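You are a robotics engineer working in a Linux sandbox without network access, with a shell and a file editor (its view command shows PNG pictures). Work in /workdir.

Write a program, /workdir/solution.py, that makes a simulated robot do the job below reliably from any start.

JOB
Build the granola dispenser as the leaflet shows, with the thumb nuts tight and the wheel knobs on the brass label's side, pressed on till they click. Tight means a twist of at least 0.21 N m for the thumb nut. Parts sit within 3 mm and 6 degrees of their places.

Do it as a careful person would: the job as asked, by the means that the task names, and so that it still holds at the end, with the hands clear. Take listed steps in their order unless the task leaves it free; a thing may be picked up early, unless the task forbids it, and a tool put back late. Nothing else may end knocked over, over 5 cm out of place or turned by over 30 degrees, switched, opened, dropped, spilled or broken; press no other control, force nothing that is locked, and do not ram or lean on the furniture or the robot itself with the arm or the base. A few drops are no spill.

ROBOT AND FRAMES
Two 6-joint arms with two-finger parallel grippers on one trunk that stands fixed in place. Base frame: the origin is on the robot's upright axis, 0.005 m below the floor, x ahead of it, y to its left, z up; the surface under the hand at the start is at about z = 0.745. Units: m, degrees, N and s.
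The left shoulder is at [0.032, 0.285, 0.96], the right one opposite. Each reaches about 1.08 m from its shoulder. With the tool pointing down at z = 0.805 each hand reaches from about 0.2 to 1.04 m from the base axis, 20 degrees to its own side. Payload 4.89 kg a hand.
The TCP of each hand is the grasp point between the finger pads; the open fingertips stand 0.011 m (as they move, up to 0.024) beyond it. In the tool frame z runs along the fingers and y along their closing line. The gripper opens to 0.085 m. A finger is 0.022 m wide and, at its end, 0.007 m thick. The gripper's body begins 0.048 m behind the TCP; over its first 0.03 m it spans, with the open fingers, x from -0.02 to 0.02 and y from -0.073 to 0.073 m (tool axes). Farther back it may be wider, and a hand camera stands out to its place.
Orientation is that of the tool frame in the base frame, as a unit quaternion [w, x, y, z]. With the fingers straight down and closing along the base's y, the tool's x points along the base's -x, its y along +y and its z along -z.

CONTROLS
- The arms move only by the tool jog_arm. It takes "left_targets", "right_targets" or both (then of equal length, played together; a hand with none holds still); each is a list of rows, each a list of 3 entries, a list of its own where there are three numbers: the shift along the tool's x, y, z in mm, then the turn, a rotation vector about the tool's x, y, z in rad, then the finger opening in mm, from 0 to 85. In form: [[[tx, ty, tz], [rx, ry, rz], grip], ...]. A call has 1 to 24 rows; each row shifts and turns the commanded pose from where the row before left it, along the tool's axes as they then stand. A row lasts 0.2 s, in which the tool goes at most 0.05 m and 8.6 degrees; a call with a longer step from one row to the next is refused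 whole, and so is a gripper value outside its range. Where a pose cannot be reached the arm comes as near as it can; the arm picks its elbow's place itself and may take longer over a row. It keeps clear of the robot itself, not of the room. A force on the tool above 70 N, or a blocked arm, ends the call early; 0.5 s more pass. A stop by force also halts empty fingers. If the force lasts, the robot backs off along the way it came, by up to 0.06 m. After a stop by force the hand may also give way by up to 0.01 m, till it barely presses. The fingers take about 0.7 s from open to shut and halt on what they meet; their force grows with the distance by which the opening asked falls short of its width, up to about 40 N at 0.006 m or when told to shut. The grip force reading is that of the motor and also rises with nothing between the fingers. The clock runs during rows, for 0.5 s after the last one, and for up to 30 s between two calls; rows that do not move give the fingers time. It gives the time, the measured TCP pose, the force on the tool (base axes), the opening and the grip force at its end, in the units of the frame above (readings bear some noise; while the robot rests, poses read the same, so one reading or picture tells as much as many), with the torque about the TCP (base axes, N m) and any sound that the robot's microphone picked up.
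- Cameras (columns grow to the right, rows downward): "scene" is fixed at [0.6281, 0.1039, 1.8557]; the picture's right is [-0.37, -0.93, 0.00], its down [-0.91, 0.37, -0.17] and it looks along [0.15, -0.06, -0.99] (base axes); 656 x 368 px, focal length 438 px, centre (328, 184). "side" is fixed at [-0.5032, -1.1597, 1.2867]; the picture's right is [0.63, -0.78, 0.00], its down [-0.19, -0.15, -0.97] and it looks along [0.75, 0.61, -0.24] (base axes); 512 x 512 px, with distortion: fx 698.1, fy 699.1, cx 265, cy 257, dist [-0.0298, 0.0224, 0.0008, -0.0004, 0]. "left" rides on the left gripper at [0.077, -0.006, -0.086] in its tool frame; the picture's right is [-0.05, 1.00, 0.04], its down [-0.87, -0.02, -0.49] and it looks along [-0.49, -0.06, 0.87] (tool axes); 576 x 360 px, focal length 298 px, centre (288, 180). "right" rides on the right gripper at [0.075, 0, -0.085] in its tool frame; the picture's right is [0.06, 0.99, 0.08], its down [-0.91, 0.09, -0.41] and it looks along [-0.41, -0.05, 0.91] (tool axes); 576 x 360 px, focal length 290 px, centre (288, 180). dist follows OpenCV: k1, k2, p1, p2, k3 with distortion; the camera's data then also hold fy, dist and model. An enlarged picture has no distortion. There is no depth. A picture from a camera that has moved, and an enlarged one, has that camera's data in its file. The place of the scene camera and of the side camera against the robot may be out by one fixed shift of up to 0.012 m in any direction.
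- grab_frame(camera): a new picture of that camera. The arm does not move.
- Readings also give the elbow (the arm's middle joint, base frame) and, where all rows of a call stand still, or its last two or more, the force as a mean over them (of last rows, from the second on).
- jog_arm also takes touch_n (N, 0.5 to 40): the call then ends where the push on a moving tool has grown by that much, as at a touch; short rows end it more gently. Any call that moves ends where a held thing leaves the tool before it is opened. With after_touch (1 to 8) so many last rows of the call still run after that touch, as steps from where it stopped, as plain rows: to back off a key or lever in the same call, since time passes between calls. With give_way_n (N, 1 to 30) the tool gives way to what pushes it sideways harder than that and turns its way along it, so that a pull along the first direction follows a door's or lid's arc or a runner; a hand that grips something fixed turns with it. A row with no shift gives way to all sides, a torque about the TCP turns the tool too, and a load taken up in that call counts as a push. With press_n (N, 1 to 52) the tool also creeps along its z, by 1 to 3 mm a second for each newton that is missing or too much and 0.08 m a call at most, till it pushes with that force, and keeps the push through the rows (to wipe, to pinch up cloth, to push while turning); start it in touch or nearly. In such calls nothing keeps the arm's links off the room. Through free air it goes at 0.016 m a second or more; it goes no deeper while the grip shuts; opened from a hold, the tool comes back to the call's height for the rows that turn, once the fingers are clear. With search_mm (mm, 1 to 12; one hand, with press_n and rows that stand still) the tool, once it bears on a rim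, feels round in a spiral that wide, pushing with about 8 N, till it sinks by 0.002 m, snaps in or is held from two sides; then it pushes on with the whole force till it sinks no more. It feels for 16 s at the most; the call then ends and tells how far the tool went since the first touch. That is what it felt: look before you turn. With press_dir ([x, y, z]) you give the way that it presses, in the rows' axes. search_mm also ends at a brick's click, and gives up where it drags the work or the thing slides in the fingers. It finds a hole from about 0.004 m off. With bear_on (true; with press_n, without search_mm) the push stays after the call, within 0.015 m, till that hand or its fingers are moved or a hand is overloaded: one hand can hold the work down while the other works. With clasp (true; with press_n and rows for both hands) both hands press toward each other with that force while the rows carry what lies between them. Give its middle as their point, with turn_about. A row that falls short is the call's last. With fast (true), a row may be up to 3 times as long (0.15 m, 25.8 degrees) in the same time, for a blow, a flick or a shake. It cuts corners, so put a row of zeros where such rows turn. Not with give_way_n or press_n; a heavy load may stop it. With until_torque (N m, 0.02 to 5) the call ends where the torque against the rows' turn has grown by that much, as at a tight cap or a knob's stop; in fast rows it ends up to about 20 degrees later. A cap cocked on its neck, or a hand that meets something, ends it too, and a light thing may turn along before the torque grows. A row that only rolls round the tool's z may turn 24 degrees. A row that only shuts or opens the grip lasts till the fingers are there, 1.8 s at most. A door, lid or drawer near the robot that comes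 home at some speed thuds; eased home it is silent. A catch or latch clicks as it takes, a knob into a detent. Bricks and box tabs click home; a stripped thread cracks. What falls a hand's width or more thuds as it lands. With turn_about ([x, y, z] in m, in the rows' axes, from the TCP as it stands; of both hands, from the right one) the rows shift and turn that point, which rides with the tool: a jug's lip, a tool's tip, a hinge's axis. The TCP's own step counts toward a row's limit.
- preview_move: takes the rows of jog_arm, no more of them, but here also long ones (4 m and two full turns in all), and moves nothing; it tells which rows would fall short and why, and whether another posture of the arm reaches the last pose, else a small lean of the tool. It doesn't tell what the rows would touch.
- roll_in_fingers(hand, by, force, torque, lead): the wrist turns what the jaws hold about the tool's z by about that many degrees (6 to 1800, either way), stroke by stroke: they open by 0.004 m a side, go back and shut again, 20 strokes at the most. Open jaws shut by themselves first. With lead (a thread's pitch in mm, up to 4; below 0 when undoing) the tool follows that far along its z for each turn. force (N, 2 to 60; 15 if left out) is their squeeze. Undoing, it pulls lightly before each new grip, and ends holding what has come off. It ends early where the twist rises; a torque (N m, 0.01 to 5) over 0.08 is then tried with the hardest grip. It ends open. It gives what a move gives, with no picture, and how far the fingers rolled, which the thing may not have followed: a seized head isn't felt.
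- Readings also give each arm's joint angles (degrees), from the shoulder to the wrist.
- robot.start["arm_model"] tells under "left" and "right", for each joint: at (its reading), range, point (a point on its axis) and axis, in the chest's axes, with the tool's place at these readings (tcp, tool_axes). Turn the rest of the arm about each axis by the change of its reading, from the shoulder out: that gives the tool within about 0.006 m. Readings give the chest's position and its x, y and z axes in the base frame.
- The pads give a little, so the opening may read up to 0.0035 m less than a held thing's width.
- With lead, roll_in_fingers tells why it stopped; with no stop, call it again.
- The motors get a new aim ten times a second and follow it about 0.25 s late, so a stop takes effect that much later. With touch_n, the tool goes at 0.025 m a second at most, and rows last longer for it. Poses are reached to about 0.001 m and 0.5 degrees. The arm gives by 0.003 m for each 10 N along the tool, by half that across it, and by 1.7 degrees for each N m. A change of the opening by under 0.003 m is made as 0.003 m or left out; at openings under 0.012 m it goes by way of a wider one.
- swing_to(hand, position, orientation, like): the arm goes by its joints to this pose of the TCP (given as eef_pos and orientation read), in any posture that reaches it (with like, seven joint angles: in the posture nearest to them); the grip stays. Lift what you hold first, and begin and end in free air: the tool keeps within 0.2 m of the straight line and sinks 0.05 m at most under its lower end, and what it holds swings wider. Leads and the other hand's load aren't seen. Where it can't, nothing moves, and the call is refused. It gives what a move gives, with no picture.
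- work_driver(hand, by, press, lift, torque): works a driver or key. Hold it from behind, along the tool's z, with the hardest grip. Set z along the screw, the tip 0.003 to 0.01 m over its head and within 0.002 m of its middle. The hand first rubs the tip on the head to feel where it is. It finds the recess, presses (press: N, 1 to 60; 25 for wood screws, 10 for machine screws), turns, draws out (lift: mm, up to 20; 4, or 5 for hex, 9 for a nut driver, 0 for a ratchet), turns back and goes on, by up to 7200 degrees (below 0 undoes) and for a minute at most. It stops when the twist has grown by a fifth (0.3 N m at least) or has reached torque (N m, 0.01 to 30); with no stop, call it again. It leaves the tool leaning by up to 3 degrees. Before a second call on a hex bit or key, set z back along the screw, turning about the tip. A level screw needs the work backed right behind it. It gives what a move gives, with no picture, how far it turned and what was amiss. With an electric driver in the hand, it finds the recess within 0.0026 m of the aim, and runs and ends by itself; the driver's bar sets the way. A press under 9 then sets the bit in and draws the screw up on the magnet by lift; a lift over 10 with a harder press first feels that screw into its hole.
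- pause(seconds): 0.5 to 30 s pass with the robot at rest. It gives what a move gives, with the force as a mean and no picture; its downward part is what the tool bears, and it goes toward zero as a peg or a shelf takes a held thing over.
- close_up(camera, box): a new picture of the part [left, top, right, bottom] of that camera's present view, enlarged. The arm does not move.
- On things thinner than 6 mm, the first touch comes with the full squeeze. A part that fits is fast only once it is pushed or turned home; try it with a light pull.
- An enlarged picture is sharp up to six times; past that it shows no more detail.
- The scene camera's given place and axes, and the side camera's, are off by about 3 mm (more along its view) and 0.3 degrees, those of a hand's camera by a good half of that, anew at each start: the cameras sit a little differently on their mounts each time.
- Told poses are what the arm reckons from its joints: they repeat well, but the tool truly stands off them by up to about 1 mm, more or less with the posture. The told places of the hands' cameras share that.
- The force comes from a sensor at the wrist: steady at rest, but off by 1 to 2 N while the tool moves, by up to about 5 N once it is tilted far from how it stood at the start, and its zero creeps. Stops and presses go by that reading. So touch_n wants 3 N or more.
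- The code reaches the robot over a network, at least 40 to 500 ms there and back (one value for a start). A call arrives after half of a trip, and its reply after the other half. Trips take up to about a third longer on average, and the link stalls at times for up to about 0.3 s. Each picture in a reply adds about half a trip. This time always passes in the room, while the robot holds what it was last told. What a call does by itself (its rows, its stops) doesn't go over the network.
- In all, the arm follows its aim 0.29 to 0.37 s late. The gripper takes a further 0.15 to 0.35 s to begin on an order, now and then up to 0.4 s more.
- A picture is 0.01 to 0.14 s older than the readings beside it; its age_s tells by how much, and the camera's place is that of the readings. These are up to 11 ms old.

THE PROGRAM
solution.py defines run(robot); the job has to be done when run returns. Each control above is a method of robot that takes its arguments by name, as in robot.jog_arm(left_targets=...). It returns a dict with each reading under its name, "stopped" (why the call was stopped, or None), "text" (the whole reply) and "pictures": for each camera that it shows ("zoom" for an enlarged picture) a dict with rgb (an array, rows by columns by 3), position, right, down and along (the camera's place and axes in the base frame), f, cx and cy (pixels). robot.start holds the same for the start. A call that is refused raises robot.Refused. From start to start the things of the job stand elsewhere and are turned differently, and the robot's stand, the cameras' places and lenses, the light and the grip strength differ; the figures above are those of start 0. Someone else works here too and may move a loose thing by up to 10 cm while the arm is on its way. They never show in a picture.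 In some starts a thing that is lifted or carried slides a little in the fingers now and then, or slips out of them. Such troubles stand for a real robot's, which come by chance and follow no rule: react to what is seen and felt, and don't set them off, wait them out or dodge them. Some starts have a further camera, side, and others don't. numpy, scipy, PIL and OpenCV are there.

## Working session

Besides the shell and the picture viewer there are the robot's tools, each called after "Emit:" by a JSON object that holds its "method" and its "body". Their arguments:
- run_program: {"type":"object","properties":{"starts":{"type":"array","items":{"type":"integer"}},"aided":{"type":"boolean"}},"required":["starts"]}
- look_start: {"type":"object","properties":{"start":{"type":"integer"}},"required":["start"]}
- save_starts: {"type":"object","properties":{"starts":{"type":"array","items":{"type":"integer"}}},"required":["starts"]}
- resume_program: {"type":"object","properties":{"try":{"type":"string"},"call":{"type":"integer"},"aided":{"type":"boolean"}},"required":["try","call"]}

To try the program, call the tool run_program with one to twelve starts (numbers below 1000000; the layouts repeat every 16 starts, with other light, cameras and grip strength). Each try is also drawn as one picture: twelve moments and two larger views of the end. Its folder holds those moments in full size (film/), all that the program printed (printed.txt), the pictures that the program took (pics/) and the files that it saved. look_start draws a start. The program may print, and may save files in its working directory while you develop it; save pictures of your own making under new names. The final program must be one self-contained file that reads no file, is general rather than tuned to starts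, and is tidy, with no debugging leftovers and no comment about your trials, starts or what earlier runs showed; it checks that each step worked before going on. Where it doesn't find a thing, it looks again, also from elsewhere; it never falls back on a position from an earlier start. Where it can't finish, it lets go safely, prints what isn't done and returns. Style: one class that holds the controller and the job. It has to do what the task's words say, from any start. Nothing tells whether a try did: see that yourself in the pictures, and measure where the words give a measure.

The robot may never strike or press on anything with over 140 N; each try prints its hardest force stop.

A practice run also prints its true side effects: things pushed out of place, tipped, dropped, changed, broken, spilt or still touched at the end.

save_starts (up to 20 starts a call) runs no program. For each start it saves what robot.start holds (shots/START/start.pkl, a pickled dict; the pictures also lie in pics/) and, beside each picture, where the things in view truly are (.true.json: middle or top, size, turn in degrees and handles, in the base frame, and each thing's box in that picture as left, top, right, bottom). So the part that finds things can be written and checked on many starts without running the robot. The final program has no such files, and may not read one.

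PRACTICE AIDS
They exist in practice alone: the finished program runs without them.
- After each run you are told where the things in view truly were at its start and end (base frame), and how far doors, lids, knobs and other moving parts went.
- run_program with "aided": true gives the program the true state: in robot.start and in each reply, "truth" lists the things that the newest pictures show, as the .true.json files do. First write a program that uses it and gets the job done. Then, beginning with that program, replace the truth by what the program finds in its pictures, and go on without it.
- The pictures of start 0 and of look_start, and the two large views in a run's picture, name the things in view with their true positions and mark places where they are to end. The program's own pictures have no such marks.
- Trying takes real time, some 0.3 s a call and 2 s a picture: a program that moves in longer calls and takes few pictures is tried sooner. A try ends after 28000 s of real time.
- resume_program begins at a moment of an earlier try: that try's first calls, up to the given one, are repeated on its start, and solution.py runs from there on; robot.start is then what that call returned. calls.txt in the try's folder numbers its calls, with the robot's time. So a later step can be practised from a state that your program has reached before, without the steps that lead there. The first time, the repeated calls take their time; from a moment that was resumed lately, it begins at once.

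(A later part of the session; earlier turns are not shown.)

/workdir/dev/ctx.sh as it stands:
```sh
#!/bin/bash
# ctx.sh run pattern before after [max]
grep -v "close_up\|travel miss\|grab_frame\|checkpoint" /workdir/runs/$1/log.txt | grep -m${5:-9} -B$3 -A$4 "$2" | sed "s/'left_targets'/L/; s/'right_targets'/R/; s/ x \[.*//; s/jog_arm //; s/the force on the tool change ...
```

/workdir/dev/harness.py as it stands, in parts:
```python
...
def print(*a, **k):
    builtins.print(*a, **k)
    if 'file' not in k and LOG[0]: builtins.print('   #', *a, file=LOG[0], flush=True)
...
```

Emit:
{"method": "run_program", "body": {"starts": [177]}}

```text
start 177: the program ran to its end; ended at 1551 s after 504 calls; force stops 0; side effects: none; picture: runs/069_start177/film.png
truly, at the start (base frame, m): granola dispenser base middle [0.883, -0.054, 0.793], turned -105.0 degrees; bridge plate middle [0.74, -0.011, 0.746], turned 73.0 degrees; crumb dish middle [0.903, 0.182, 0.749], turned 18.0 degrees; granola chute middle [0.961, 0.373, 0.778], turned 135.0 degrees; portion wheel middle [0.775, 0.384, 0.76], turned -125.0 degrees; granola hopper middle [0.97, 0.277, 0.799], turned 101.0 degrees; hopper lid middle [0.747, 0.476, 0.754], turned -83.0 degrees; crumb dish middle [0.651, -0.442, 0.749], turned -64.0 degrees; granola chute middle [0.904, -0.311, 0.778], turned 43.0 degrees; portion wheel middle [0.741, -0.352, 0.76], turned -100.0 degrees; granola hopper middle [1.063, -0.117, 0.799], turned 60.0 degrees; hopper lid middle [0.797, -0.458, 0.754], turned 103.0 degrees; thumb nut middle [0.935, 0.444, 0.748], turned -5.0 degrees; wheel knob middle [0.743, 0.166, 0.753], turned -108.0 degrees; thumb nut middle [0.801, -0.289, 0.748], turned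 1.0 degrees; wheel knob middle [0.698, -0.301, 0.753], turned -33.0 degrees
truly, at the end (base frame, m): granola dispenser base middle [0.797, -0.082, 0.793], turned -105.0 degrees; bridge plate middle [0.798, -0.082, 0.828], turned 75.0 degrees; crumb dish middle [0.785, -0.13, 0.765], turned -105.0 degrees; granola chute middle [0.785, -0.13, 0.849], turned 75.0 degrees; portion wheel middle [0.804, -0.033, 0.858], turned -105.0 degrees; granola hopper middle [0.811, -0.034, 0.932], turned 75.0 degrees; hopper lid middle [0.786, -0.131, 0.996], turned -105.0 degrees; crumb dish middle [0.811, -0.035, 0.765], turned 75.0 degrees; granola chute middle [0.811, -0.035, 0.849], turned 75.0 degrees; portion wheel middle [0.778, -0.128, 0.858], turned -106.0 degrees; granola hopper middle [0.785, -0.131, 0.932], turned 75.0 degrees; hopper lid middle [0.811, -0.034, 0.996], turned 75.0 degrees; thumb nut middle [0.83, 0.037, 0.84], turned -54.0 degrees; wheel knob middle [0.746, -0.119, 0.858], turned 74.0 degrees; thumb nut middle [0.766, -0.202, 0.84], turned -57.0 degrees; wheel knob middle [0.771, -0.024, 0.858], turned 75.0 degrees
Trying again: the wheel lies the other way round.
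The dispenser is built.
```

```bash
cd /workdir && W=210 dev/ctx.sh 069_start177 "# thread" 12 4 | tail -44; cat > solution.py <<'E'
import numpy as np
def run(robot):
    s = robot.start
    print(s['text'])
    r = robot.grab_frame(camera='scene')
    for t in r.get('truth', []): print(t)
    robot.grab_frame(camera='right')
    try:
        r = robot.grab_frame(camera='side')
    except Exception as e: print(e)
E
```

```text
226 {R: 10, touch_n: 4} 734.4 r [0.7663, -0.2022, 0.8687] F[-1.0, -0.4, 0.4] w0.0284 g37.3 stopped in row 6: TOUCH
227 pause {seconds: 0.5} 735.6 
228 {R: 6, press_n: 5} 737.7 r [0.7662, -0.2022, 0.8687] F[-1.9, -0.3, 4.1] w0.0284 g38.1 
   # thread 0 0 [-0.1 0.1 9.4 | 0.13 0.16 105.05]
229 {R: 1} 738.9 r [0.7662, -0.2022, 0.8687] F[-1.0, -0.1, 2.8] w0.0284 g37.7 
230 roll_in_fingers {hand: right, by: 1800, lead: 1.25, torque: 0.33} 806.1 r [0.7664, -0.2021, 0.8655] F[-1.5, -0.5, -0.6] w0.0424 g0.0 fingers rolled: 1040.0 | strokes: 7
   # rolled 0.00615820539695186 1040
231 roll_in_fingers {hand: right, by: 1800, lead: 1.25, torque: 0.33} 871.8 r [0.7657, -0.2024, 0.8634] F[-1.4, -1.1, -0.7] w0.0424 g0.0 fingers rolled: 900.0 | strokes: 6
--
334 {R: 6} 1170.4 r [0.7211, -0.0109, 0.8643] F[-0.4, -1.4, -1.3] w0.0321 g37.8 
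335 {R: 3, touch_n: 12} 1172.0 r [0.7213, -0.0106, 0.8641] F[-0.3, -1.3, -1.3] w0.0321 g37.7 
   # fit knob [336] share 0.90 [745.4 -17.3 857.5 | 178.45 -89.77 166.34]
   # fit knob [336] share 0.90 [745.5 -17.3 857.5 | 178.34 -89.79 166.44]
   # fit knob [336] share 0.90 [745.5 -17.3 857.5 | 178.42 -89.77 166.37]
   # in hand change [-0.0 -0.0 0.0 | 0.02 -0.06 0.03]
337 {R: 4} 1174.1 r [0.7407, -0.0166, 0.8649] F[-1.8, -1.8, -0.3] w0.0321 g37.3 
   # miss [-0.4 0.3 0.4 | -0.12 -0.05 0.18]
338 {R: 2} 1175.5 r [0.7417, -0.0162, 0.8649] F[-1.9, -1.8, -0.1] w0.0321 g38.0 
339 {R: 3} 1177.0 r [0.7417, -0.0162, 0.8649] F[-2.0, -1.7, -0.1] w0.0321 g37.5 
340 {R: 9, touch_n: 4} 1179.7 r [0.7575, -0.0204, 0.865] F[-2.7, -1.4, -0.5] w0.0321 g37.5 stopped in row 9: TOUCH
341 pause {seconds: 0.5} 1181.0 
   # thread 0 0 [-0.5 0.2 -0.8 | 0.09 0.16 90.21]
342 {R: 1} 1182.1 r [0.7568, -0.0211, 0.865] F[-1.0, -2.2, -0.9] w0.0321 g37.8 
343 {R: 2} 1183.8 r [0.7562, -0.0202, 0.8651] F[-0.7, -1.8, -0.6] w0.0468 g0.0 
344 {R: 8} 1186.4 r [0.7187, -0.0099, 0.9339] F[-0.2, -2.2, -0.9] w0.0468 g0.1 
   # result [0.0 -0.0 0.0 | 0.00 0.00 90.00]
--
   # fit knob [374] share 0.90 [780.2 -218.2 898.4 | -125.32 -89.70 110.70]
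   # in hand change [0.1 0.0 -0.3 | -0.05 -0.34 -0.08]
375 {R: 6} 1257.9 r [0.6961, -0.1064, 0.864] F[-1.2, -2.1, -1.2] w0.0323 g37.7 
376 {R: 3, touch_n: 12} 1259.4 r [0.6962, -0.1068, 0.8641] F[-1.2, -2.2, -0.9] w0.0323 g37.8 
   # fit knob [377] share 0.90 [719.8 -113.3 857.8 | -28.40 -89.84 13.49]
   # fit knob [377] share 0.90 [719.9 -113.3 857.8 | -26.06 -89.82 11.15]
   # fit knob [377] share 0.90 [719.9 -113.3 857.8 | -27.09 -89.83 12.18]
   # in hand change [-0.0 0.0 0.0 | -0.02 -0.10 -0.03]
378 {R: 4} 1261.6 r [0.7169, -0.1124, 0.8642] F[-1.7, -1.7, -1.0] w0.0323 g37.7 
379 {R: 3} 1263.1 r [0.7168, -0.1123, 0.8643] F[-1.7, -1.7, -1.0] w0.0323 g37.9 
380 {R: 9, touch_n: 4} 1265.7 r [0.7323, -0.1167, 0.8645] F[-2.0, -2.3, -1.0] w0.0323 g38.0 stopped in row 9: TOUCH
381 pause {seconds: 0.5} 1266.9 
   # thread 0 0 [0.2 0.3 -0.6 | -0.39 -0.14 89.77]
382 {R: 1} 1268.1 r [0.7312, -0.1163, 0.8647] F[-0.7, -2.3, -0.9] w0.0323 g38.0 
383 {R: 2} 1270.0 r [0.7313, -0.1165, 0.8646] F[-1.0, -2.4, -0.7] w0.0468 g0.0 
384 {R: 8} 1272.5 r [0.6924, -0.1056, 0.9336] F[0.0, -3.0, -1.0] w0.0468 g0.0 
   # result [0.0 0.0 0.0 | 0.00 0.00 90.00]
```

Emit:
{"method": "resume_program", "body": {"try": "068_start177", "call": 396, "aided": true}}

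```text
start 177: the program ran to its end; ended at 1238 s after 3 calls; force stops 0; side effects: gd knob1 is still touched; picture: runs/070_start177/film.png
truly, at the start (base frame, m): granola dispenser base middle [0.883, -0.054, 0.793], turned -105.0 degrees; bridge plate middle [0.74, -0.011, 0.746], turned 73.0 degrees; crumb dish middle [0.903, 0.182, 0.749], turned 18.0 degrees; granola chute middle [0.961, 0.373, 0.778], turned 135.0 degrees; portion wheel middle [0.775, 0.384, 0.76], turned -125.0 degrees; granola hopper middle [0.97, 0.277, 0.799], turned 101.0 degrees; hopper lid middle [0.747, 0.476, 0.754], turned -83.0 degrees; crumb dish middle [0.651, -0.442, 0.749], turned -64.0 degrees; granola chute middle [0.904, -0.311, 0.778], turned 43.0 degrees; portion wheel middle [0.741, -0.352, 0.76], turned -100.0 degrees; granola hopper middle [1.063, -0.117, 0.799], turned 60.0 degrees; hopper lid middle [0.797, -0.458, 0.754], turned 103.0 degrees; thumb nut middle [0.935, 0.444, 0.748], turned -5.0 degrees; wheel knob middle [0.743, 0.166, 0.753], turned -108.0 degrees; thumb nut middle [0.801, -0.289, 0.748], turned 1.0 degrees; wheel knob middle [0.698, -0.301, 0.753], turned -33.0 degrees
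truly, at the end (base frame, m): granola dispenser base middle [0.796, -0.083, 0.793], turned -105.0 degrees; bridge plate middle [0.797, -0.084, 0.828], turned 75.0 degrees; crumb dish middle [0.784, -0.132, 0.765], turned -105.0 degrees; granola chute middle [0.784, -0.132, 0.849], turned 75.0 degrees; portion wheel middle [0.803, -0.034, 0.858], turned -105.0 degrees; granola hopper middle [0.97, 0.277, 0.799], turned 101.0 degrees; hopper lid middle [0.747, 0.476, 0.754], turned -83.0 degrees; crumb dish middle [0.81, -0.035, 0.765], turned 75.0 degrees; granola chute middle [0.81, -0.035, 0.849], turned 75.0 degrees; portion wheel middle [0.776, -0.13, 0.858], turned -105.0 degrees; granola hopper middle [1.063, -0.117, 0.799], turned 60.0 degrees; hopper lid middle [0.797, -0.458, 0.754], turned 103.0 degrees; thumb nut middle [0.828, 0.036, 0.84], turned -60.0 degrees; wheel knob middle [0.743, 0.166, 0.753], turned -108.0 degrees; thumb nut middle [0.765, -0.202, 0.84], turned -57.0 degrees; wheel knob middle [0.759, -0.023, 0.862], turned 65.0 degrees
: [26.2, 44.1, 0.0, 82.0, 149.6, 109.3, 36.8]
right_elbow: [0.3231, -0.2828, 1.2649]
chest position: [-0.0001, 0.0001, 0.9599]
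chest axes: [[1.0, 0.0, 0.0], [0.0, 1.0, 0.0], [0.0, 0.0, 1.0]]
{'name': 'granola dispenser base', 'centre': [0.796, -0.083, 0.793], 'size': [0.288, 0.138, 0.105], 'yaw': -105.0, 'tilt': 0, 'foot_top_z': [0.741, 0.846]}
{'name': 'bridge plate', 'centre': [0.797, -0.084, 0.828], 'size': [0.278, 0.057, 0.01], 'yaw': 75.0, 'tilt': 0, 'foot_top_z': [0.823, 0.833]}
{'name': 'crumb dish', 'centre': [0.784, -0.132, 0.765], 'size': [0.082, 0.057, 0.016], 'yaw': -105.0, 'tilt': 0, 'foot_top_z': [0.757, 0.772]}
{'name': 'granola chute', 'centre': [0.784, -0.132, 0.849], 'size': [0.053, 0.043, 0.074], 'yaw': 75.0, 'tilt': 0, 'foot_top_z': [0.812, 0.886]}
{'name': 'portion wheel', 'centre': [0.803, -0.034, 0.858], 'size': [0.041, 0.037, 0.068], 'yaw': -105.0, 'tilt': 90, 'foot_top_z': [0.84, 0.877]}
{'name': 'granola hopper', 'centre': [0.97, 0.277, 0.799], 'size': [0.092, 0.057, 0.116], 'yaw': 101.0, 'tilt': 0, 'foot_top_z': [0.741, 0.857]}
{'name': 'hopper lid', 'centre': [0.747, 0.476, 0.754], 'size': [0.094, 0.059, 0.026], 'yaw': -83.0, 'tilt': 0, 'foot_top_z': [0.741, 0.768]}
{'name': 'crumb dish', 'centre': [0.81, -0.035, 0.765], 'size': [0.082, 0.057, 0.016], 'yaw': 75.0, 'tilt': 0, 'foot_top_z': [0.757, 0.772]}
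{'name': 'granola chute', 'centre': [0.81, -0.035, 0.849], 'size': [0.053, 0.043, 0.074], 'yaw': 75.0, 'tilt': 0, 'foot_top_z': [0.812, 0.886]}
{'name': 'portion wheel', 'centre': [0.776, -0.13, 0.858], 'size': [0.041, 0.037, 0.068], 'yaw': -105.0, 'tilt': 90, 'foot_top_z': [0.84, 0.877]}
{'name': 'granola hopper', 'centre': [1.063, -0.117, 0.799], 'size': [0.092, 0.057, 0.116], 'yaw': 60.0, 'tilt': 0, 'foot_top_z': [0.741, 0.857]}
{'name': 'hopper lid', 'centre': [0.797, -0.458, 0.754], 'size': [0.094, 0.059, 0.026], 'yaw': 103.0, 'tilt': 0, 'foot_top_z': [0.741, 0.768]}
{'name': 'thumb nut', 'centre': [0.828, 0.036, 0.84], 'size': [0.029, 0.029, 0.015], 'yaw': -60.0, 'tilt': 0, 'foot_top_z': [0.833, 0.848]}
{'name': 'wheel knob', 'centre': [0.743, 0.166, 0.753], 'size': [0.033, 0.033, 0.024], 'yaw': -108.0, 'tilt': 0, 'foot_top_z': [0.741, 0.765]}
{'name': 'thumb nut', 'centre': [0.765, -0.202, 0.84], 'size': [0.029, 0.029, 0.015], 'yaw': -57.0, 'tilt': 0, 'foot_top_z': [0.833, 0.848]}
{'name': 'wheel knob', 'centre': [0.759, -0.023, 0.862], 'size': [0.033, 0.033, 0.024], 'yaw': 65.0, 'tilt': 87, 'foot_top_z': [0.841, 0.883]}
```

```bash
cd /workdir && cp dev/final_068.py solution.py && head -22 runs/070_start177/printed.txt | grep -i "right\|time" ; ls runs/070_start177/pics; python3 - <<'E'
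import json,glob
for f in ['402','403','406']:
    print(open(f'/workdir/runs/068_start177/pics/{f}_zoom.json').read().replace('\n','').replace(' ',''))
E
echo; grep -h "# thread" runs/06[239]_start*/log.txt runs/03[378]_start*/log.txt | awk '{print $3,$4}' | sort | uniq -c; sed -n 1,187p src/00_head.py | grep -n -i -A3 "knob"
```

```text
time_s: 1236.8
right_eef_pos: [0.75, -0.0208, 0.8641]
right_orientation: [0.256, 0.123, 0.958, -0.035]
right_ft_force: [-1.2, -2.3, -1.1]
right_mean force: [-1.24, -2.37, -1.08]
right_moment: [0.24, -0.21, 0.17]
right_gripper_width: 0.0321
right_grasp_force: 37.6
right_joint angles: [26.2, 44.1, 0.0, 82.0, 149.6, 109.3, 36.8]
right_elbow: [0.3231, -0.2828, 1.2649]
445_scene.json
445_scene.png
446_right.json
446_right.png
447_side.json
447_side.png
{"position":[0.7215,0.0809,0.9351],"right":[0.3275,0.9435,0.0487],"down":[0.5028,-0.2177,0.8366],"along":[0.8,-0.2495,-0.5456],"f":566.6,"cx":531.7,"cy":190.2,"age_s":0.021}
{"position":[0.7215,0.0809,0.9352],"right":[0.3275,0.9435,0.0488],"down":[0.5027,-0.2177,0.8366],"along":[0.8,-0.2494,-0.5456],"f":976.7,"cx":276.9,"cy":-60.3,"age_s":0.034}
{"position":[0.6134,0.0228,0.8953],"right":[0.3328,0.9422,0.0405],"down":[0.5009,-0.213,0.8389],"along":[0.799,-0.2589,-0.5428],"f":1004.4,"cx":274.9,"cy":-73.6,"age_s":0.017}

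    180 0 0
      3 1.3 150
      5 1.3 210
     17 1.3 270
      7 1.3 30
      3 1.3 330
     41 1.3 90
```

```bash
cd /workdir && cat > solution.py <<'E'
def run(robot):
    s = robot.start
    print(s['right_eef_pos'], s['right_orientation'], s['right_ft_force'], s['right_moment'], s['right_gripper_width'], s['stopped'])
    r = robot.grab_frame(camera='right')
    for t in r.get('truth', []):
        if 'knob' in t['name'] or 'wheel' in t['name']: print(t)
E
```

```text
(no output)
```

Emit:
{"method": "resume_program", "body": {"try": "068_start177", "call": 364, "aided": true}}

```text
start 177: the program ran to its end; ended at 1189 s after 1 calls; force stops 0; side effects: gd knob1 is still touched; picture: runs/071_start177/film.png
truly, at the start (base frame, m): granola dispenser base middle [0.883, -0.054, 0.793], turned -105.0 degrees; bridge plate middle [0.74, -0.011, 0.746], turned 73.0 degrees; crumb dish middle [0.903, 0.182, 0.749], turned 18.0 degrees; granola chute middle [0.961, 0.373, 0.778], turned 135.0 degrees; portion wheel middle [0.775, 0.384, 0.76], turned -125.0 degrees; granola hopper middle [0.97, 0.277, 0.799], turned 101.0 degrees; hopper lid middle [0.747, 0.476, 0.754], turned -83.0 degrees; crumb dish middle [0.651, -0.442, 0.749], turned -64.0 degrees; granola chute middle [0.904, -0.311, 0.778], turned 43.0 degrees; portion wheel middle [0.741, -0.352, 0.76], turned -100.0 degrees; granola hopper middle [1.063, -0.117, 0.799], turned 60.0 degrees; hopper lid middle [0.797, -0.458, 0.754], turned 103.0 degrees; thumb nut middle [0.935, 0.444, 0.748], turned -5.0 degrees; wheel knob middle [0.743, 0.166, 0.753], turned -108.0 degrees; thumb nut middle [0.801, -0.289, 0.748], turned 1.0 degrees; wheel knob middle [0.698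, -0.301, 0.753], turned -33.0 degrees
truly, at the end (base frame, m): granola dispenser base middle [0.796, -0.083, 0.793], turned -105.0 degrees; bridge plate middle [0.797, -0.084, 0.828], turned 75.0 degrees; crumb dish middle [0.784, -0.132, 0.765], turned -105.0 degrees; granola chute middle [0.784, -0.132, 0.849], turned 75.0 degrees; portion wheel middle [0.802, -0.034, 0.858], turned -105.0 degrees; granola hopper middle [0.97, 0.277, 0.799], turned 101.0 degrees; hopper lid middle [0.747, 0.476, 0.754], turned -83.0 degrees; crumb dish middle [0.81, -0.035, 0.765], turned 75.0 degrees; granola chute middle [0.809, -0.035, 0.849], turned 75.0 degrees; portion wheel middle [0.776, -0.13, 0.858], turned -105.0 degrees; granola hopper middle [1.063, -0.117, 0.799], turned 60.0 degrees; hopper lid middle [0.797, -0.458, 0.754], turned 103.0 degrees; thumb nut middle [0.828, 0.036, 0.84], turned -60.0 degrees; wheel knob middle [0.743, 0.166, 0.753], turned -108.0 degrees; thumb nut middle [0.765, -0.202, 0.84], turned -57.0 degrees; wheel knob middle [0.747, -0.019, 0.861], turned 70.0 degrees
[0.7368, -0.0164, 0.8649] [0.255, 0.128, 0.958, -0.034] [-0.5, -1.5, -1.5] [0.12, -0.19, 0.09] 0.0321 None
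{'name': 'portion wheel', 'centre': [0.802, -0.034, 0.858], 'size': [0.041, 0.037, 0.068], 'yaw': -105.0, 'tilt': 90, 'foot_top_z': [0.84, 0.877]}
{'name': 'portion wheel', 'centre': [0.776, -0.13, 0.858], 'size': [0.041, 0.037, 0.068], 'yaw': -105.0, 'tilt': 90, 'foot_top_z': [0.84, 0.877]}
{'name': 'wheel knob', 'centre': [0.743, 0.166, 0.753], 'size': [0.033, 0.033, 0.024], 'yaw': -108.0, 'tilt': 0, 'foot_top_z': [0.741, 0.765]}
{'name': 'wheel knob', 'centre': [0.747, -0.019, 0.861], 'size': [0.033, 0.033, 0.024], 'yaw': 70.0, 'tilt': 89, 'foot_top_z': [0.841, 0.882]}
```

```bash
cd /workdir && cp dev/final_068.py solution.py && cat dev/off.py && ls runs/069_start177 | grep -E "ck_03|knob" | tr '\n' ' '; W=200 dev/lg.sh 069_start177 320 334; cat src/20_fit.py
```

```text
"""offline access to the program's code and a run's pictures"""
import glob, json, re, sys
src = ''.join(open(f).read() for f in sorted(glob.glob('/workdir/src/*.py'))) + open('/workdir/dev/harness.py').read()
exec(compile(src, 'prog', 'exec'))
class Refused(Exception): pass
class FakeRobot:
    start = {}; Refused = Exception
def load(ck):
    import os; cwd = os.getcwd(); os.makedirs('/tmp/off', exist_ok=True); st = open(ck).read(); os.chdir('/tmp/off')
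    d = Dev(FakeRobot(), st); LOG[0] = None; os.chdir(cwd); d.__class__ = DispenserBuilder
    return d
def pic_files(run):
    calls = [l.split() for l in open(run + '/log.txt') if re.match(r'\d+ (close_up|grab_frame)', l)]
    files = sorted((f for f in glob.glob(run + '/pics/*.png') if not f.split('/')[-1].startswith('000')), key=lambda f: int(f.split('/')[-1].split('_')[0]))
    return {int(c[0]): (c[3].strip("',}"), f) for c, f in zip(calls[::-1], files[::-1])}
def picture(f):
    p = json.load(open(f[:-4] + '.json')); p['rgb'] = cv2.imread(f)[:, :, ::-1]; return p
def survey(run):
    S = pickle.load(open(run + '/survey.pkl', 'rb')); d = load(sorted(glob.glob(run + '/ck*'))[0]); d.from_truth(S['truth'])
    V = {k: SimpleNamespace(**dict(v, levels={}, image=cv2.imdecode(v['image'], 1).astype(np.float32))) for k, v in S['views'].items()}
    return d, V
def bgr(im): return np.clip(im[:, :, ::-1], 0, 255).astype(np.uint8).copy()
sys.path.insert(0, '/workdir/dev')
from mont import mont
DispenserBuilder.from_truth = Dev.from_truth
def unpack(v): return SimpleNamespace(**dict(v, levels={}, image=cv2.imdecode(v['image'], 1).astype(np.float32)))
def drop(run):
    S = pickle.load(open(run + '/drop.pkl', 'rb')); d = load(sorted(glob.glob(run + '/ck*'))[-1])
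    return d, S
ck_0300.txt ck_0322.txt ck_0362.txt f_0325_111_knob.jpg f_0328_112_knob.jpg f_0333_114_knob.jpg f_0333_115_knob.jpg f_0333_116_knob.jpg f_0336_117_knob.jpg f_0336_118_knob.jpg f_0336_119_knob.jpg f_0365_121_knob.jpg f_0368_122_knob.jpg f_0374_124_knob.jpg f_0374_125_knob.jpg f_0374_126_knob.jpg f_0377_127_knob.jpg f_0377_128_knob.jpg f_0377_129_knob.jpg 320 {R: 2} 1128.8 r [0.777, -0.1292, 0.8631] F[-1.3, -0.8, -0.2] M[0.12, -0.18, 0.02] w0.082 g0.1 
321 {R: 8} 1131.4 r [0.777, -0.1289, 0.9429] F[-1.4, -0.5, -2.2] M[0.06, -0.21, 0.01] w0.082 g0.0 
322 close_up right, box: [207, 116, 371, 218]}  3.51 times; it has an f, cx and cy of its own
   # fit wheel [322] share 0.80 [785.1 -131.3 857.4 | 0.01 -0.03 -104.79]
   # look wheel moved [0.3 0.5 -0.2 | -0.00 -0.00 -0.05]
   # result [0.3 0.5 -0.2 | -0.00 -0.00 -0.05]
   # STEP add (wheel, 1) True 1131.4 cpu 72
   # checkpoint 322 add (wheel, 1)
   # plan cost 2.97 right tilt 60 w 0.033 knob direct True
323 {R: 18} 1140.7 r [0.7512, -0.3563, 0.9464] F[-1.5, -0.2, 0.3] M[-0.01, -0.13, -0.07] w0.0472 g0.1 
324 {R: 10, touch_n: 12} 1147.6 r [0.7512, -0.3563, 0.8059] F[-0.5, -1.1, 0.6] M[0.04, -0.08, -0.05] w0.0472 g0.1 
325 close_up right, box: [219, 127, 360, 216]}  4.04 times; it has an f, cx and cy of its own
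   # fit knob [325] share 0.97 [697.1 -301.5 740.7 | -0.00 0.00 -45.00]
   # look knob moved [-1.3 0.3 0.1 | -0.00 0.00 0.00]
326 {R: 3} 1149.6 r [0.7292, -0.3338, 0.788] F[-0.2, -1.2, -0.3] M[0.12, 0.0, -0.03] w0.0472 g0.1 
327 {R: 10, touch_n: 5} 1152.6 r [0.7019, -0.3062, 0.7657] F[0.0, -1.8, 0.4] M[0.1, -0.06, -0.06] w0.0472 g0.0 
328 close_up right, box: [190, 198, 390, 324]}  2.86 times; it has an f, cx and cy of its own
   # fit knob [328] share 0.94 [697.3 -301.6 740.6 | 0.00 0.00 -45.00]
   # look knob moved [0.2 0.1 -0.0 | 0.00 0.00 -0.00]
329 {R: 2} 1155.0 r [0.7018, -0.3064, 0.7657] F[-0.4, -2.1, 0.7] M[0.14, -0.05, -0.12] w0.0321 g37.4 
   # width 0.0321 0.03330084879360817
330 {R: 24} 1161.7 r [0.8252, 0.0496, 1.0032] F[-0.6, -2.7, -1.6] M[0.29, -0.18, 0.19] w0.0321 g37.7 
331 {R: 7, touch_n: 12} 1167.0 r [0.8253, 0.0498, 0.9048] F[-0.8, -1.9, -0.5] M[0.21, -0.14, 0.15] w0.0321 g37.6 
332 close_up right, box: [0, 74, 311, 269]}  1.85 times; it has an f, cx and cy of its own
   # fit chute [332] share 0.84 [810.0 -35.3 811.2 | 0.01 -0.05 -105.29]
   # look chute moved [1.0 0.2 -0.1 | -0.00 -0.01 -0.54]
333 close_up right, box: [201, 199, 382, 312]}  3.18 times; it has an f, cx and cy of its own
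   # fit knob [333] share 0.90 [849.4 43.1 898.2 | -61.58 -89.83 46.84]
   # fit knob [333] share 0.90 [849.4 43.1 898.2 | -57.89 -89.82 43.15]
   # fit knob [333] share 0.90 [849.4 43.1 898.2 | -59.35 -89.83 44.61]
   # in hand change [-0.0 0.0 0.1 | 0.01 -0.12 0.02]
334 {R: 6} 1170.4 r [0.7211, -0.0109, 0.8643] F[-0.4, -1.4, -1.3] M[0.12, -0.15, 0.1] w0.0321 g37.8 

    # -------------------------------------------------------------------------- fitting edges

    @staticmethod
    def pixels(view, local):
        """Columns and rows of points that are given in the camera's frame."""
        return view.f * local[..., :2] / np.maximum(local[..., 2:], 0.01) + view.centre

    def project(self, view, pose, points):
        """Columns and rows of points that are given in the frame of a pose."""
        return self.pixels(view, carry(inv(view.pose) @ pose, points))

    @staticmethod
    def sample(image, pixels):
        if not len(pixels):
            return np.zeros(pixels.shape[:-1] + image.shape[2:])
        flat = pixels.reshape(len(pixels), -1, 2).astype(np.float32)
        values = cv2.remap(image, flat, None, cv2.INTER_LINEAR, borderMode=cv2.BORDER_REPLICATE)
        return values.reshape(pixels.shape[:-1] + image.shape[2:])

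    def sized(self, pose):
        """The pose of a drawing, with the size that the parts have at this start."""
        return pose @ np.diag([self.scale, self.scale, self.scale, 1.0])

    def outline(self, view, kind, drawing, screens=(), margin=0.0):
        """The edge points of a part (drawing: its sized pose) that a view shows, and their directions."""
        shape = DRAWINGS[kind]
        eye = view.pose[:3, 3]
        local_eye = carry(inv(drawing), eye)
        points, along = map(np.concatenate, zip(self.edges[kind], flanks(shape, local_eye, 1.5 * MM)))
        world = carry(drawing, points)
        where = self.pixels(view, carry(inv(view.pose), world))
        shown = ((where > 3 - margin) & (where < view.size - 4 + margin)).all(1)
        shown &= np.abs((unit(points - local_eye) * along).sum(1)) < 0.97
        shown &= ~hides(shape, points, local_eye)
        for screen, pose in list(screens) + view.screens:
            shown &= ~hides(screen, carry(inv(pose), world), carry(inv(pose), eye))
        return points[shown], along[shown]

    def trace(self, view, to_camera, points, along, reach):
        """Looks to both sides of each edge point, by reach pixels, for an edge in the picture."""
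        where = self.pixels(view, carry(to_camera, points))
        tangent = unit(self.pixels(view, carry(to_camera, points + MM * along)) - where)
        normal = tangent[:, ::-1] * [1, -1]
        steps = np.arange(-np.ceil(reach) - 1.5, np.ceil(reach) + 1.6, 0.5)
        grid = (where[:, None, None] + normal[:, None, None] * steps[:, None, None]
                + tangent[:, None, None] * np.arange(-2, 3)[:, None])
        profile = self.sample(view.image, grid).mean(2)
        slope = np.linalg.norm(profile[:, 2:] - profile[:, :-2], axis=2)
        before, here, after = slope[:, :-2], slope[:, 1:-1], slope[:, 2:]
        contrast = here / (profile[:, 2:-2].mean(2) + 40)
        peak = (here >= before) & (here > after) & (contrast > 0.02)
        offset = steps[2:-2] + 0.25 * (after - before) / np.maximum(2 * here - before - after, 1e-6)
        merit = peak * np.sqrt(contrast) * np.exp(-(steps[2:-2] / reach) ** 2)
        best = np.arange(len(points)), merit.argmax(1)
        weight = peak[best] * contrast[best] / (contrast[best] + 0.05)
        return where + normal * np.where(peak[best], offset[best], 0)[:, None], normal, weight

    def fit(self, views, kind, place, spread, screens=(), reaches=(3.0, 1.5, 0.8, 0.5)):
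        """Finds the numbers x for which the drawing, at the sized pose place(x), lies on the views' edges.

        Each number is expected within its spread of zero; reaches are how far (mm) each round looks for edges.
        Gives the numbers and the share of edge points found, in the direction where that is least.
        """
        spread = np.array(spread, float)
        x, share = np.zeros(len(spread)), 0.0
        for reach in reaches:
            traced = []
            for view in views:
                to_camera = inv(view.pose) @ place(x * spread)
                points, along = self.outline(view, kind, place(x * spread), screens)
                if len(points) > 8:
                    span = max(1.5, reach * MM * view.f / np.median(carry(to_camera, points)[:, 2]))
                    found, normal, weight = self.trace(view, to_camera, points, along, span)
                    traced.append((view, points, found, normal, weight, np.full(len(points), span)))
            if not traced:
                break
            normals, weight, span = (np.concatenate([row[i] for row in traced]) for i in (3, 4, 5))

            def misses(values):
                pose = place(values * spread)
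                return np.concatenate([((self.project(view, pose, points) - found) * normal).sum(1)
                                       for view, points, found, normal, _, _ in traced])

            miss = misses(x)
            slopes = np.stack([(misses(x + 1e-3 * step) - miss) / 1e-3 for step in np.eye(len(x))], 1)
            for _ in range(6):
                trust = 0.25 * weight / (1 + (4 * miss / span) ** 2) ** 2
                stiffness = slopes.T @ (slopes * trust[:, None]) + np.eye(len(x))
                step = np.linalg.solve(stiffness, -slopes.T @ (trust * miss) - x)
                x, miss = x + step, miss + slopes @ step
            met = normals[(weight > 0) & (np.abs(miss) < np.maximum(1.0, 0.7 * span))]
            share = np.linalg.eigvals(np.linalg.solve(normals.T @ normals + np.eye(2), met.T @ met)).real.min()
        return x * spread, share
```

```bash
cd /workdir && cmp solution.py dev/final_068.py; cat src/15_look.py; grep -n -A4 '"knob"' src/05_shapes.py src/00_head.py | head -70
```

```text
    # ------------------------------------------------------------------------------- pictures

    @staticmethod
    def camera_pose(picture):
        pose = shift(*picture["position"])
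        pose[:3, :3] = Rotation.from_matrix(np.c_[picture["right"], picture["down"], picture["along"]]).as_matrix()
        return pose

    def snap(self, camera, points=None):
        """A new view from a camera, enlarged as far as the given points allow."""
        lens = self.lenses[camera]
        size = np.array(lens["rgb"].shape[1::-1])
        part = 1.0
        if points is not None:
            pose = self.tool(camera) @ self.mount[camera] if camera in HANDS else self.camera_pose(lens)
            whole = SimpleNamespace(f=lens["f"], centre=np.array([lens["cx"], lens["cy"]]))
            where = np.clip(self.pixels(whole, carry(inv(pose @ self.lens_error[camera]), points)), 0, size)
            part = max((np.ptp(where, axis=0) / size).max(), 1 / 6)
        if part > 0.9:
            picture = self.call("grab_frame", camera=camera)["pictures"][camera]
        else:
            corner = np.clip((where.min(0) + where.max(0) - part * size) / 2, 0, size * (1 - part))
            frame = [int(value) for value in (*corner, *(corner + part * size))]
            picture = self.call("close_up", camera=camera, box=frame)["pictures"]["zoom"]
        return self.view(camera, picture)

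    def view(self, camera, picture):
        told = self.camera_pose(picture)
        view = SimpleNamespace(camera=camera, told=told, pose=told @ self.lens_error[camera], screens=[], levels={},
                               f=picture["f"], size=np.array(picture["rgb"].shape[1::-1]),
                               centre=np.array([picture["cx"], picture["cy"]]) - 0.5,
                               image=cv2.GaussianBlur(np.asarray(picture["rgb"], np.float32), (0, 0), 0.7))
        if camera in HANDS:
            view.tool = told @ inv(self.mount[camera])
            view.screens.append((finger_screen(self.width(camera)), view.tool))
        return view

    def middle(self, kind, pose):
        return carry(self.sized(pose), (self.corners[kind].min(0) + self.corners[kind].max(0)) / 2)

    def rests(self, kind):
        """The poses in which a part may lie over a point of the table, the upright one first."""
        yield self.at(z=RESTING[kind])
        for axis, degrees in TOPPLED.get(kind, ()):
            yield self.lying(kind, turn(axis, degrees))

    @staticmethod
    def period(kind, rest):
        """After how many degrees about the upright a resting part looks the same again."""
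        return 360 if kind == "wheel" or abs(rest[2, 2]) < 0.99 else 1 if kind in ROUND else 180

    def lying(self, kind, rotation):
        lowest = carry(self.sized(rotation), self.corners[kind])[:, 2].min()
        return shift(*-self.middle(kind, rotation)[:2], -lowest) @ rotation

    def around(self, kind, pose, margin):
        """Points that enclose a part with a margin."""
        corners = carry(self.sized(pose), self.corners[kind])
        return np.concatenate([corners + margin * way for way in np.concatenate([np.eye(3), -np.eye(3)])[[0, 1, 3, 4]]])

    @staticmethod
    def edge_maps(image):
        """For eight directions, how clearly an edge of that direction passes at or next to each pixel."""
        slope_x, slope_y = (cv2.Sobel(image, cv2.CV_32F, *order) / 8 for order in ((1, 0), (0, 1)))
        xx, yy, xy = (slope_x ** 2).sum(2), (slope_y ** 2).sum(2), (slope_x * slope_y).sum(2)
        contrast = np.sqrt(xx + yy) / (image.mean(2) + 40)
        strength, doubled = contrast ** 2 / (contrast ** 2 + 0.06 ** 2), np.arctan2(-2 * xy, yy - xx)
        maps = []
        for direction in np.arange(8) * np.pi / 4:
            match = np.nan_to_num(strength * np.maximum(np.cos(doubled - np.float32(direction)), 0) ** 2)
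            match = cv2.dilate(match, np.ones((3, 3)))
            maps.append(cv2.GaussianBlur(match, (0, 0), 0.7) - 0.5 * cv2.blur(match, (21, 21)))
        return np.array(maps)

    def scores(self, view, kind, poses, shifts, screens, grain):
        """How well a part suits a view's edges at each pose (rows) with each shift (columns, base frame)."""
        depth = np.linalg.norm(self.middle(kind, poses[0]) - view.pose[:3, 3])
        shrink = min(1.0, depth / view.f / grain)
        maps = self.edge_maps(cv2.resize(view.image, None, fx=shrink, fy=shrink, interpolation=cv2.INTER_AREA))
        maps[:, [0, -1]] = maps[:, :, [0, -1]] = 0
        limit = np.array(maps.shape[:0:-1]) - 1
        local_shifts = (shifts @ view.pose[:3, :3]).astype(np.float32)
        scores = np.zeros((len(poses), len(shifts)))
        for row, pose in enumerate(poses):
            points, along = self.outline(view, kind, self.sized(pose), screens, shifts.max() * view.f / depth)
            if len(points) < 15:
                continue
            chosen = np.linspace(0, len(points) - 1, min(len(points), 130)).astype(int)
            to_camera = inv(view.pose) @ self.sized(pose)
            local = carry(to_camera, points[chosen])
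            tangent = self.pixels(view, carry(to_camera, (points + MM * along)[chosen])) - self.pixels(view, local)
            direction = np.round(heading(tangent.T) / 22.5).astype(int) % 8
            where = (self.pixels(view, local.astype(np.float32) + local_shifts[:, None]) + 0.5) * shrink
            where = np.clip(where, 0, limit).astype(int)
            scores[row] = maps[direction, where[..., 1], where[..., 0]].mean(1)
        return scores

    def search(self, views, kind, poses, shifts, screens=(), grain=0.7 * MM):
        """Tries each pose with each shift, and gives the one that suits the views' edges best."""
        scores = sum(self.scores(view, kind, poses, shifts, screens, grain) for view in views)
        row, column = np.unravel_index(scores.argmax(), scores.shape)
        return shift(*shifts[column]) @ poses[row]

    @staticmethod
    def grid(directions, reach, step=1.4 * MM):
        """Shifts along two or three directions that fill a circle or a ball."""
        steps = np.arange(-int(reach / step), int(reach / step) + 1) * step
        shifts = np.array(list(itertools.product(steps, repeat=len(directions)))) @ directions
        return shifts[np.linalg.norm(shifts, axis=1) <= reach]

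    def refine(self, views, kind, pose, spread, screens=(), frame=None, reaches=(2.0, 1.2, 0.8, 0.5)):
        """Fits a part's pose; spread is how far it may be off along (mm) and about (degrees) the frame's axes."""
        frame = pose if frame is None else frame
        rest = self.sized(inv(frame) @ pose)
        spread = np.r_[np.array(spread[:3]) * MM, np.radians(spread[3:])]
        six, share = self.fit(views, kind, lambda x: frame @ nudge(x) @ rest, spread, screens, reaches)
        return about(frame, nudge(six)) @ pose, share

    def evidence(self, views, kind, pose, screens):
        """How clearly the views show a part's edges at a pose, as a share of them all.

        Missing edges count against it, and those that fall together count once.
        """
        drawing, points, total = self.sized(pose), self.edges[kind][0], 0.0
        for view in views:
            shown = self.outline(view, kind, drawing, screens)
            found, _, weight = self.trace(view, inv(view.pose) @ drawing, *shown, 1.5)
            total += ((weight - 0.25) / (cdist(found, found) < 2).sum(1)).sum()
        return total / len(views) / (1 / (cdist(points, points) < MM).sum(1)).sum()

    def clearest(self, view, kind, fits, screens=(), favour=0.0):
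        """Of fits (pose and share of edges seen), the one that a view bears out best. Favour goes to the first."""
        return max(fits, key=lambda fit: self.evidence([view], kind, fit[0], screens)
                   * (2 + fit[1] + favour * (fit is fits[0])))

    def locate(self, view, kind, pose, reach, swing, screens=(), height=0.7, coarse=1.0):
        """Finds a standing thing within reach (m) and swing (degrees) of a pose; also the share of edges seen."""
        step = np.degrees(coarse * 1.6 * MM / np.abs(self.corners[kind][:, :2]).max())
        count = 0 if kind in ROUND else int(swing / step)
        poses = [about(shift(*pose[:3, 3]), turn("z", i * step)) @ pose for i in range(-count, count + 1)]
        shifts = self.grid(np.eye(3)[:2], reach, coarse * 1.4 * MM)
        rough = self.search([view], kind, poses, shifts, screens, coarse * 0.7 * MM)
        spread, reaches = (3 * coarse, 3 * coarse, height, 0.05, 0.05, 3), coarse * np.array([2.0, 1.2, 0.8, 0.5])

        def best(*starts):
            return best_of(self.refine([view], kind, start, spread, screens, shift(*start[:3, 3]), reaches)
                           for start in starts)

        pose, share = best(rough, pose)
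        if share < 0.7:  # one edge of a thin wall may have been taken for the other
            pose, share = best(pose, *(pose @ about(turn("z", way), shift(2.5 * MM)) for way in (0, 90, 180, 270)))
        return pose, share

    def viewpoint(self, hand, point, bearing, lean, distance):
        """The tool pose from which the hand's camera looks at a point along a bearing, leaning from straight down."""
        sight = unit(self.mount[hand][:3, :3] @ [0, -0.2, 1])
        pose = turn("z", bearing) @ turn("y", np.degrees(np.arctan2(-sight[0], sight[2])) - lean) @ DOWN
        pose[:3, 3] = point - pose[:3, :3] @ (self.mount[hand][:3, 3] + distance * sight)
        return pose

    def calibrate(self, hand):
        """Learns from the open fingers' pads how the hand's camera truly sits. Tells whether they were seen well."""
        self.set_fingers(hand, WIDE_OPEN)
        self.lens_error[hand] = np.eye(4)
        view = self.snap(hand, carry(self.tool(hand), self.edges["pads"][0] * 1.2))
        view.screens = []
        size, self.scale = self.scale, 1.0
        rough = self.search([view], "pads", [view.tool], self.grid(np.eye(3), 0.009, 0.7 * MM))
        pads, share = self.refine([view], "pads", rough, (2, 2, 2, 0.01, 0.01, 0.01))
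        self.scale = size
        if share > 0.65:
            self.lens_error[hand] = inv(view.pose) @ view.tool @ inv(pads) @ view.pose
        note('lens', pp(self.lens_error[hand]))
        return share > 0.65

    def gauge(self, views, thing):
        """Fits a part's pose and size to views from several sides. Gives them and the share of its edges seen."""
        first, _ = self.locate(views[0], thing.kind, thing.pose, 0.025, 4, height=10)
        first, _ = self.refine(views[:1], thing.kind, first, (3, 3, 10, 0.05, 0.05, 1), reaches=(5, 3, 2, 1))
        eye, fits = views[0].pose[:3, 3], []
        for grown in np.arange(-0.06, 0.061, 0.01):
            pose = shift(*grown * (first[:3, 3] - eye)) @ first
            x, share = self.fit(
                views, thing.kind, lambda x: self.sized(pose @ nudge(x)) @ np.diag([1 + grown + x[6]] * 3 + [1]),
                (0.005, 0.005, 0.005, 0.001, 0.001, 0.02, 0.01), reaches=(8, 5, 3, 2, 1.2))
            fits.append((pose @ nudge(x), self.scale * (1 + grown + x[6]), share))
        return best_of(fits)

    def look_round(self, thing, sides):
        """Views of a thing by the nearer hand, from sides given as bearing, lean and distance, as far as it reaches."""
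        middle = self.middle(thing.kind, thing.pose)
        hand, views = HANDS[int(middle[1] < 0)], []
        outward = heading(middle - SHOULDER[hand])
        self.park(self.other(hand))
        for aside, lean, distance in sides:
            tries = (self.viewpoint(hand, middle, outward + part * aside, lean + more, distance + back)
                     for part in (1, 0.7, 0.4) for more in (0, -10, 10, 20, 30) for back in (0, 0.05, 0.1))
            pose = next((pose for pose in tries if self.free(hand, pose, 0.03)
                         and self.in_sight(pose @ self.mount[hand], thing, middle[None])), None)
            if pose is not None:
                self.travel(hand, pose)
                views.append(self.snap(hand, self.around(thing.kind, thing.pose, 0.025)))
        return views

    def in_sight(self, camera_pose, thing, points):
        """Whether nothing else hides points of a thing from a camera."""
        return not any(hides(shape, carry(inv(pose), points), carry(inv(pose), camera_pose[:3, 3])).any()
                       for shape, pose in self.screens(thing))

    def measure(self, thing):
        """Learns the parts' size and the table's height by looking at a part from three sides."""
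        views = self.look_round(thing, ((0, 5, 0.38), (0, -15, 0.24), (0, 40, 0.26)))
        pose, scale, share = self.gauge(views, thing) if len(views) > 1 else (None, None, 0.0)
        if share < 0.7:
            raise RuntimeError(f"the {thing.kind} couldn't be measured")
        thing.pose, self.scale, self.table = pose, scale, pose[2, 3]

    def make_out(self, views, thing):
        """The pose in which a thing lies, on whichever face, and the evidence for that."""
        kind, screens, fits = thing.kind, self.screens(thing), []
        step = min(15, np.degrees(6 * MM / np.ptp(self.corners[kind], axis=0).max()))

        def fit(start):
            """Floating over what could bear the part, or sinking into it, speaks against a pose."""
            centre = shift(*self.middle(kind, start))
            pose, _ = self.refine(views, kind, start, (5, 5, 5, 8, 8, 8), screens, centre, (5, 3, 2, 1.2, 0.8))
            lowest = carry(self.sized(pose), self.corners[kind])[:, 2].min()
            afloat = min(self.leeway(thing, pose), lowest - self.table)
            return pose, max(0, self.evidence(views, kind, pose, screens)) * np.exp(-(afloat / 0.01) ** 2)

        for rest in self.rests(kind):
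            poses = [shift(*self.middle(kind, thing.pose)) @ turn("z", angle) @ shift(*-self.middle(kind, rest)) @ rest
                     for angle in np.arange(0, self.period(kind, rest), step)]
            fits.append(fit(self.search(views, kind, poses, self.grid(np.eye(3), 0.023, 2.5 * MM), screens, 1.4 * MM)))
        note('rests', [round(f[1], 3) for f in fits])
        pose, _ = best_of(fits)
        centre = shift(*self.middle(kind, pose))
        fits += [fit(about(centre @ turn("z", way), turn("x", 12)) @ pose) for way in range(0, 360, 60)]
        pose, evidence = best_of(fits)
        if angle_between(pose[:3, 2], UP) < 10 and self.leeway(thing, pose) > 0.004:  # nothing could prop it up
            pose = self.level(pose, self.height(kind, False))
        elif kind in ROUND:  # its turn about its own axis is free, and is chosen so that the fingers close level
            pose = pose @ turn("z", heading(pose[2, :2]))
        return pose, evidence

    def examine(self, thing):
        """Looks closely at how a thing lies, and again if it lies off the views' middle. Tells whether it is there."""
        for _ in range(2):
            aimed = self.middle(thing.kind, thing.pose)
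            views = self.look_round(thing, ((-60, 35, 0.26), (0, 10, 0.26), (60, 35, 0.26)))
            if len(views) < 2:
                return False
            thing.pose, evidence = self.make_out(views, thing)
            evidence *= max(0.6, *(self.coloured(view, thing.kind, thing.pose) for view in views))
            note('examined', thing.kind, round(evidence, 3), len(views), pp(thing.pose))
            if evidence < PROVEN / 4 or np.linalg.norm(self.middle(thing.kind, thing.pose) - aimed) < 0.015:
                break
        return evidence > PROVEN and self.unclaimed(thing, thing.pose)
src/05_shapes.py:24:    "knob": [rod(20, 0, 12), rod(34, 12, 24), rod(8.5, 0, 16, cut=True)],
src/05_shapes.py-25-    # Of the hopper's clear body, only the corners and the rim are drawn.
src/05_shapes.py-26-    "hopper": [box(94, 58, 40, 117), box(93.4, 60, 39, 118, cut=True, seen=False),
src/05_shapes.py-27-               box(96, 57.4, 39, 118, cut=True, seen=False), box(94, 58, 117.7, 118), box(88, 52, 117.7, 118, cut=True),
src/05_shapes.py-28-               box(61, 51, 0, 14.3), box(55, 45, 0, 12, cut=True, seen=False), box(48, 38, 12, 14.3, cut=True)],
--
src/05_shapes.py:47:TOPPLED = {"nut": (("x", 36), ("x", 90), ("x", 180)), "knob": (("x", 60), ("x", 90), ("x", 180)),
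src/05_shapes.py-48-           "lid": (("x", 144), ("x", 180)), "wheel": (("x", -61),)}
src/05_shapes.py-49-TOPPLED |= dict.fromkeys(("dish", "chute", "hopper"), (("x", 90), ("y", 90), ("x", 180)))
src/05_shapes.py-50-# How far from upright a toppled part may be set down on its way up; up to 70, a flat part then settles on its foot.
src/05_shapes.py:51:LEANS = {"dish": (35, 70, 90, 178), "lid": (35, 70, 178), "nut": (70, 90, 178), "knob": (70, 90, 178),
src/05_shapes.py-52-         "chute": (90, 178), "hopper": (90, 178)}
src/05_shapes.py-53-
src/05_shapes.py-54-
src/05_shapes.py-55-def grip(width, middle, depth, cost=0.0, spin=0, pitch=0, roll=0):
--
src/05_shapes.py:76:    "knob": [grip(34, (0, 0, 18), 14), grip(34, (0, 0, 16), 6.5, 6, pitch=180),
src/05_shapes.py-77-             grip(34, (0, 0, 18), 12.5, 6, pitch=90)],
src/05_shapes.py-78-    "hopper": [grip(58, (0, 0, 105), 15), grip(58, (28, 0, 103), 17, 1), grip(3, (45.5, 0, 108), 12, 6, spin=90),
src/05_shapes.py-79-               grip(58, (42, 0, 100), 17, 8), grip(58, (33, 0, 75), 14, 8, pitch=90),
src/05_shapes.py-80-               grip(61, (0, 16, 1), 9, 8, spin=90, pitch=90), grip(51, (0, 0, 7), 6, 8, pitch=180)],
--
src/05_shapes.py:90:    "knob": ((7, 7, 24), (-0.1, 0.22), (-0.1, 0.06), (0, 110)),
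src/05_shapes.py-91-    "wheel": ((8, 10, 8), (0.22, 0.8), (-0.5, -0.13), (50, 200)),
src/05_shapes.py-92-    "nut": ((7, 7, 15), (0.08, 0.7), (-0.22, 0.02), (40, 240)),
src/05_shapes.py-93-    "hopper": ((27, 22, 13), (-0.3, 0.13), (-0.02, 0.35), (45, 190)),
src/05_shapes.py-94-    "chute": ((25, 20, 72), (-0.05, 0.15), (-0.09, 0.05), (100, 256)),
--
src/05_shapes.py:102:ROUND = ("nut", "knob")
src/05_shapes.py-103-FLIPS = {"wheel": (0, 180)}  # turns after which a part looks nearly, but not quite, the same
src/05_shapes.py-104-SEEN = 0.36  # a part counts as seen when this share of its edges is found
src/05_shapes.py-105-TILTS = (0, *(sign * tilt for tilt in (10, 20, 30, 38, 45, 52, 60) for sign in (-1, 1)))
src/05_shapes.py-106-# Where each part belongs: on which part, how high over the table, and how deep it goes in.
--
src/05_shapes.py:109:    "chute": ("bridge", 71.6, 22), "wheel": ("chute", 119.2, 50), "knob": ("chute", 119.7, 12),
src/05_shapes.py-110-    "hopper": ("chute", 136, 12), "lid": ("hopper", 247.5, 6.5),
src/05_shapes.py-111-}
src/05_shapes.py-112-PITCH, TORQUE = 1.25, 0.33  # the studs' thread (mm), and the twist (N m) that the nuts are given
src/05_shapes.py-113-RUN_DOWN = (1300, 5000)  # a nut that runs down its stud properly turns by so many degrees
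```

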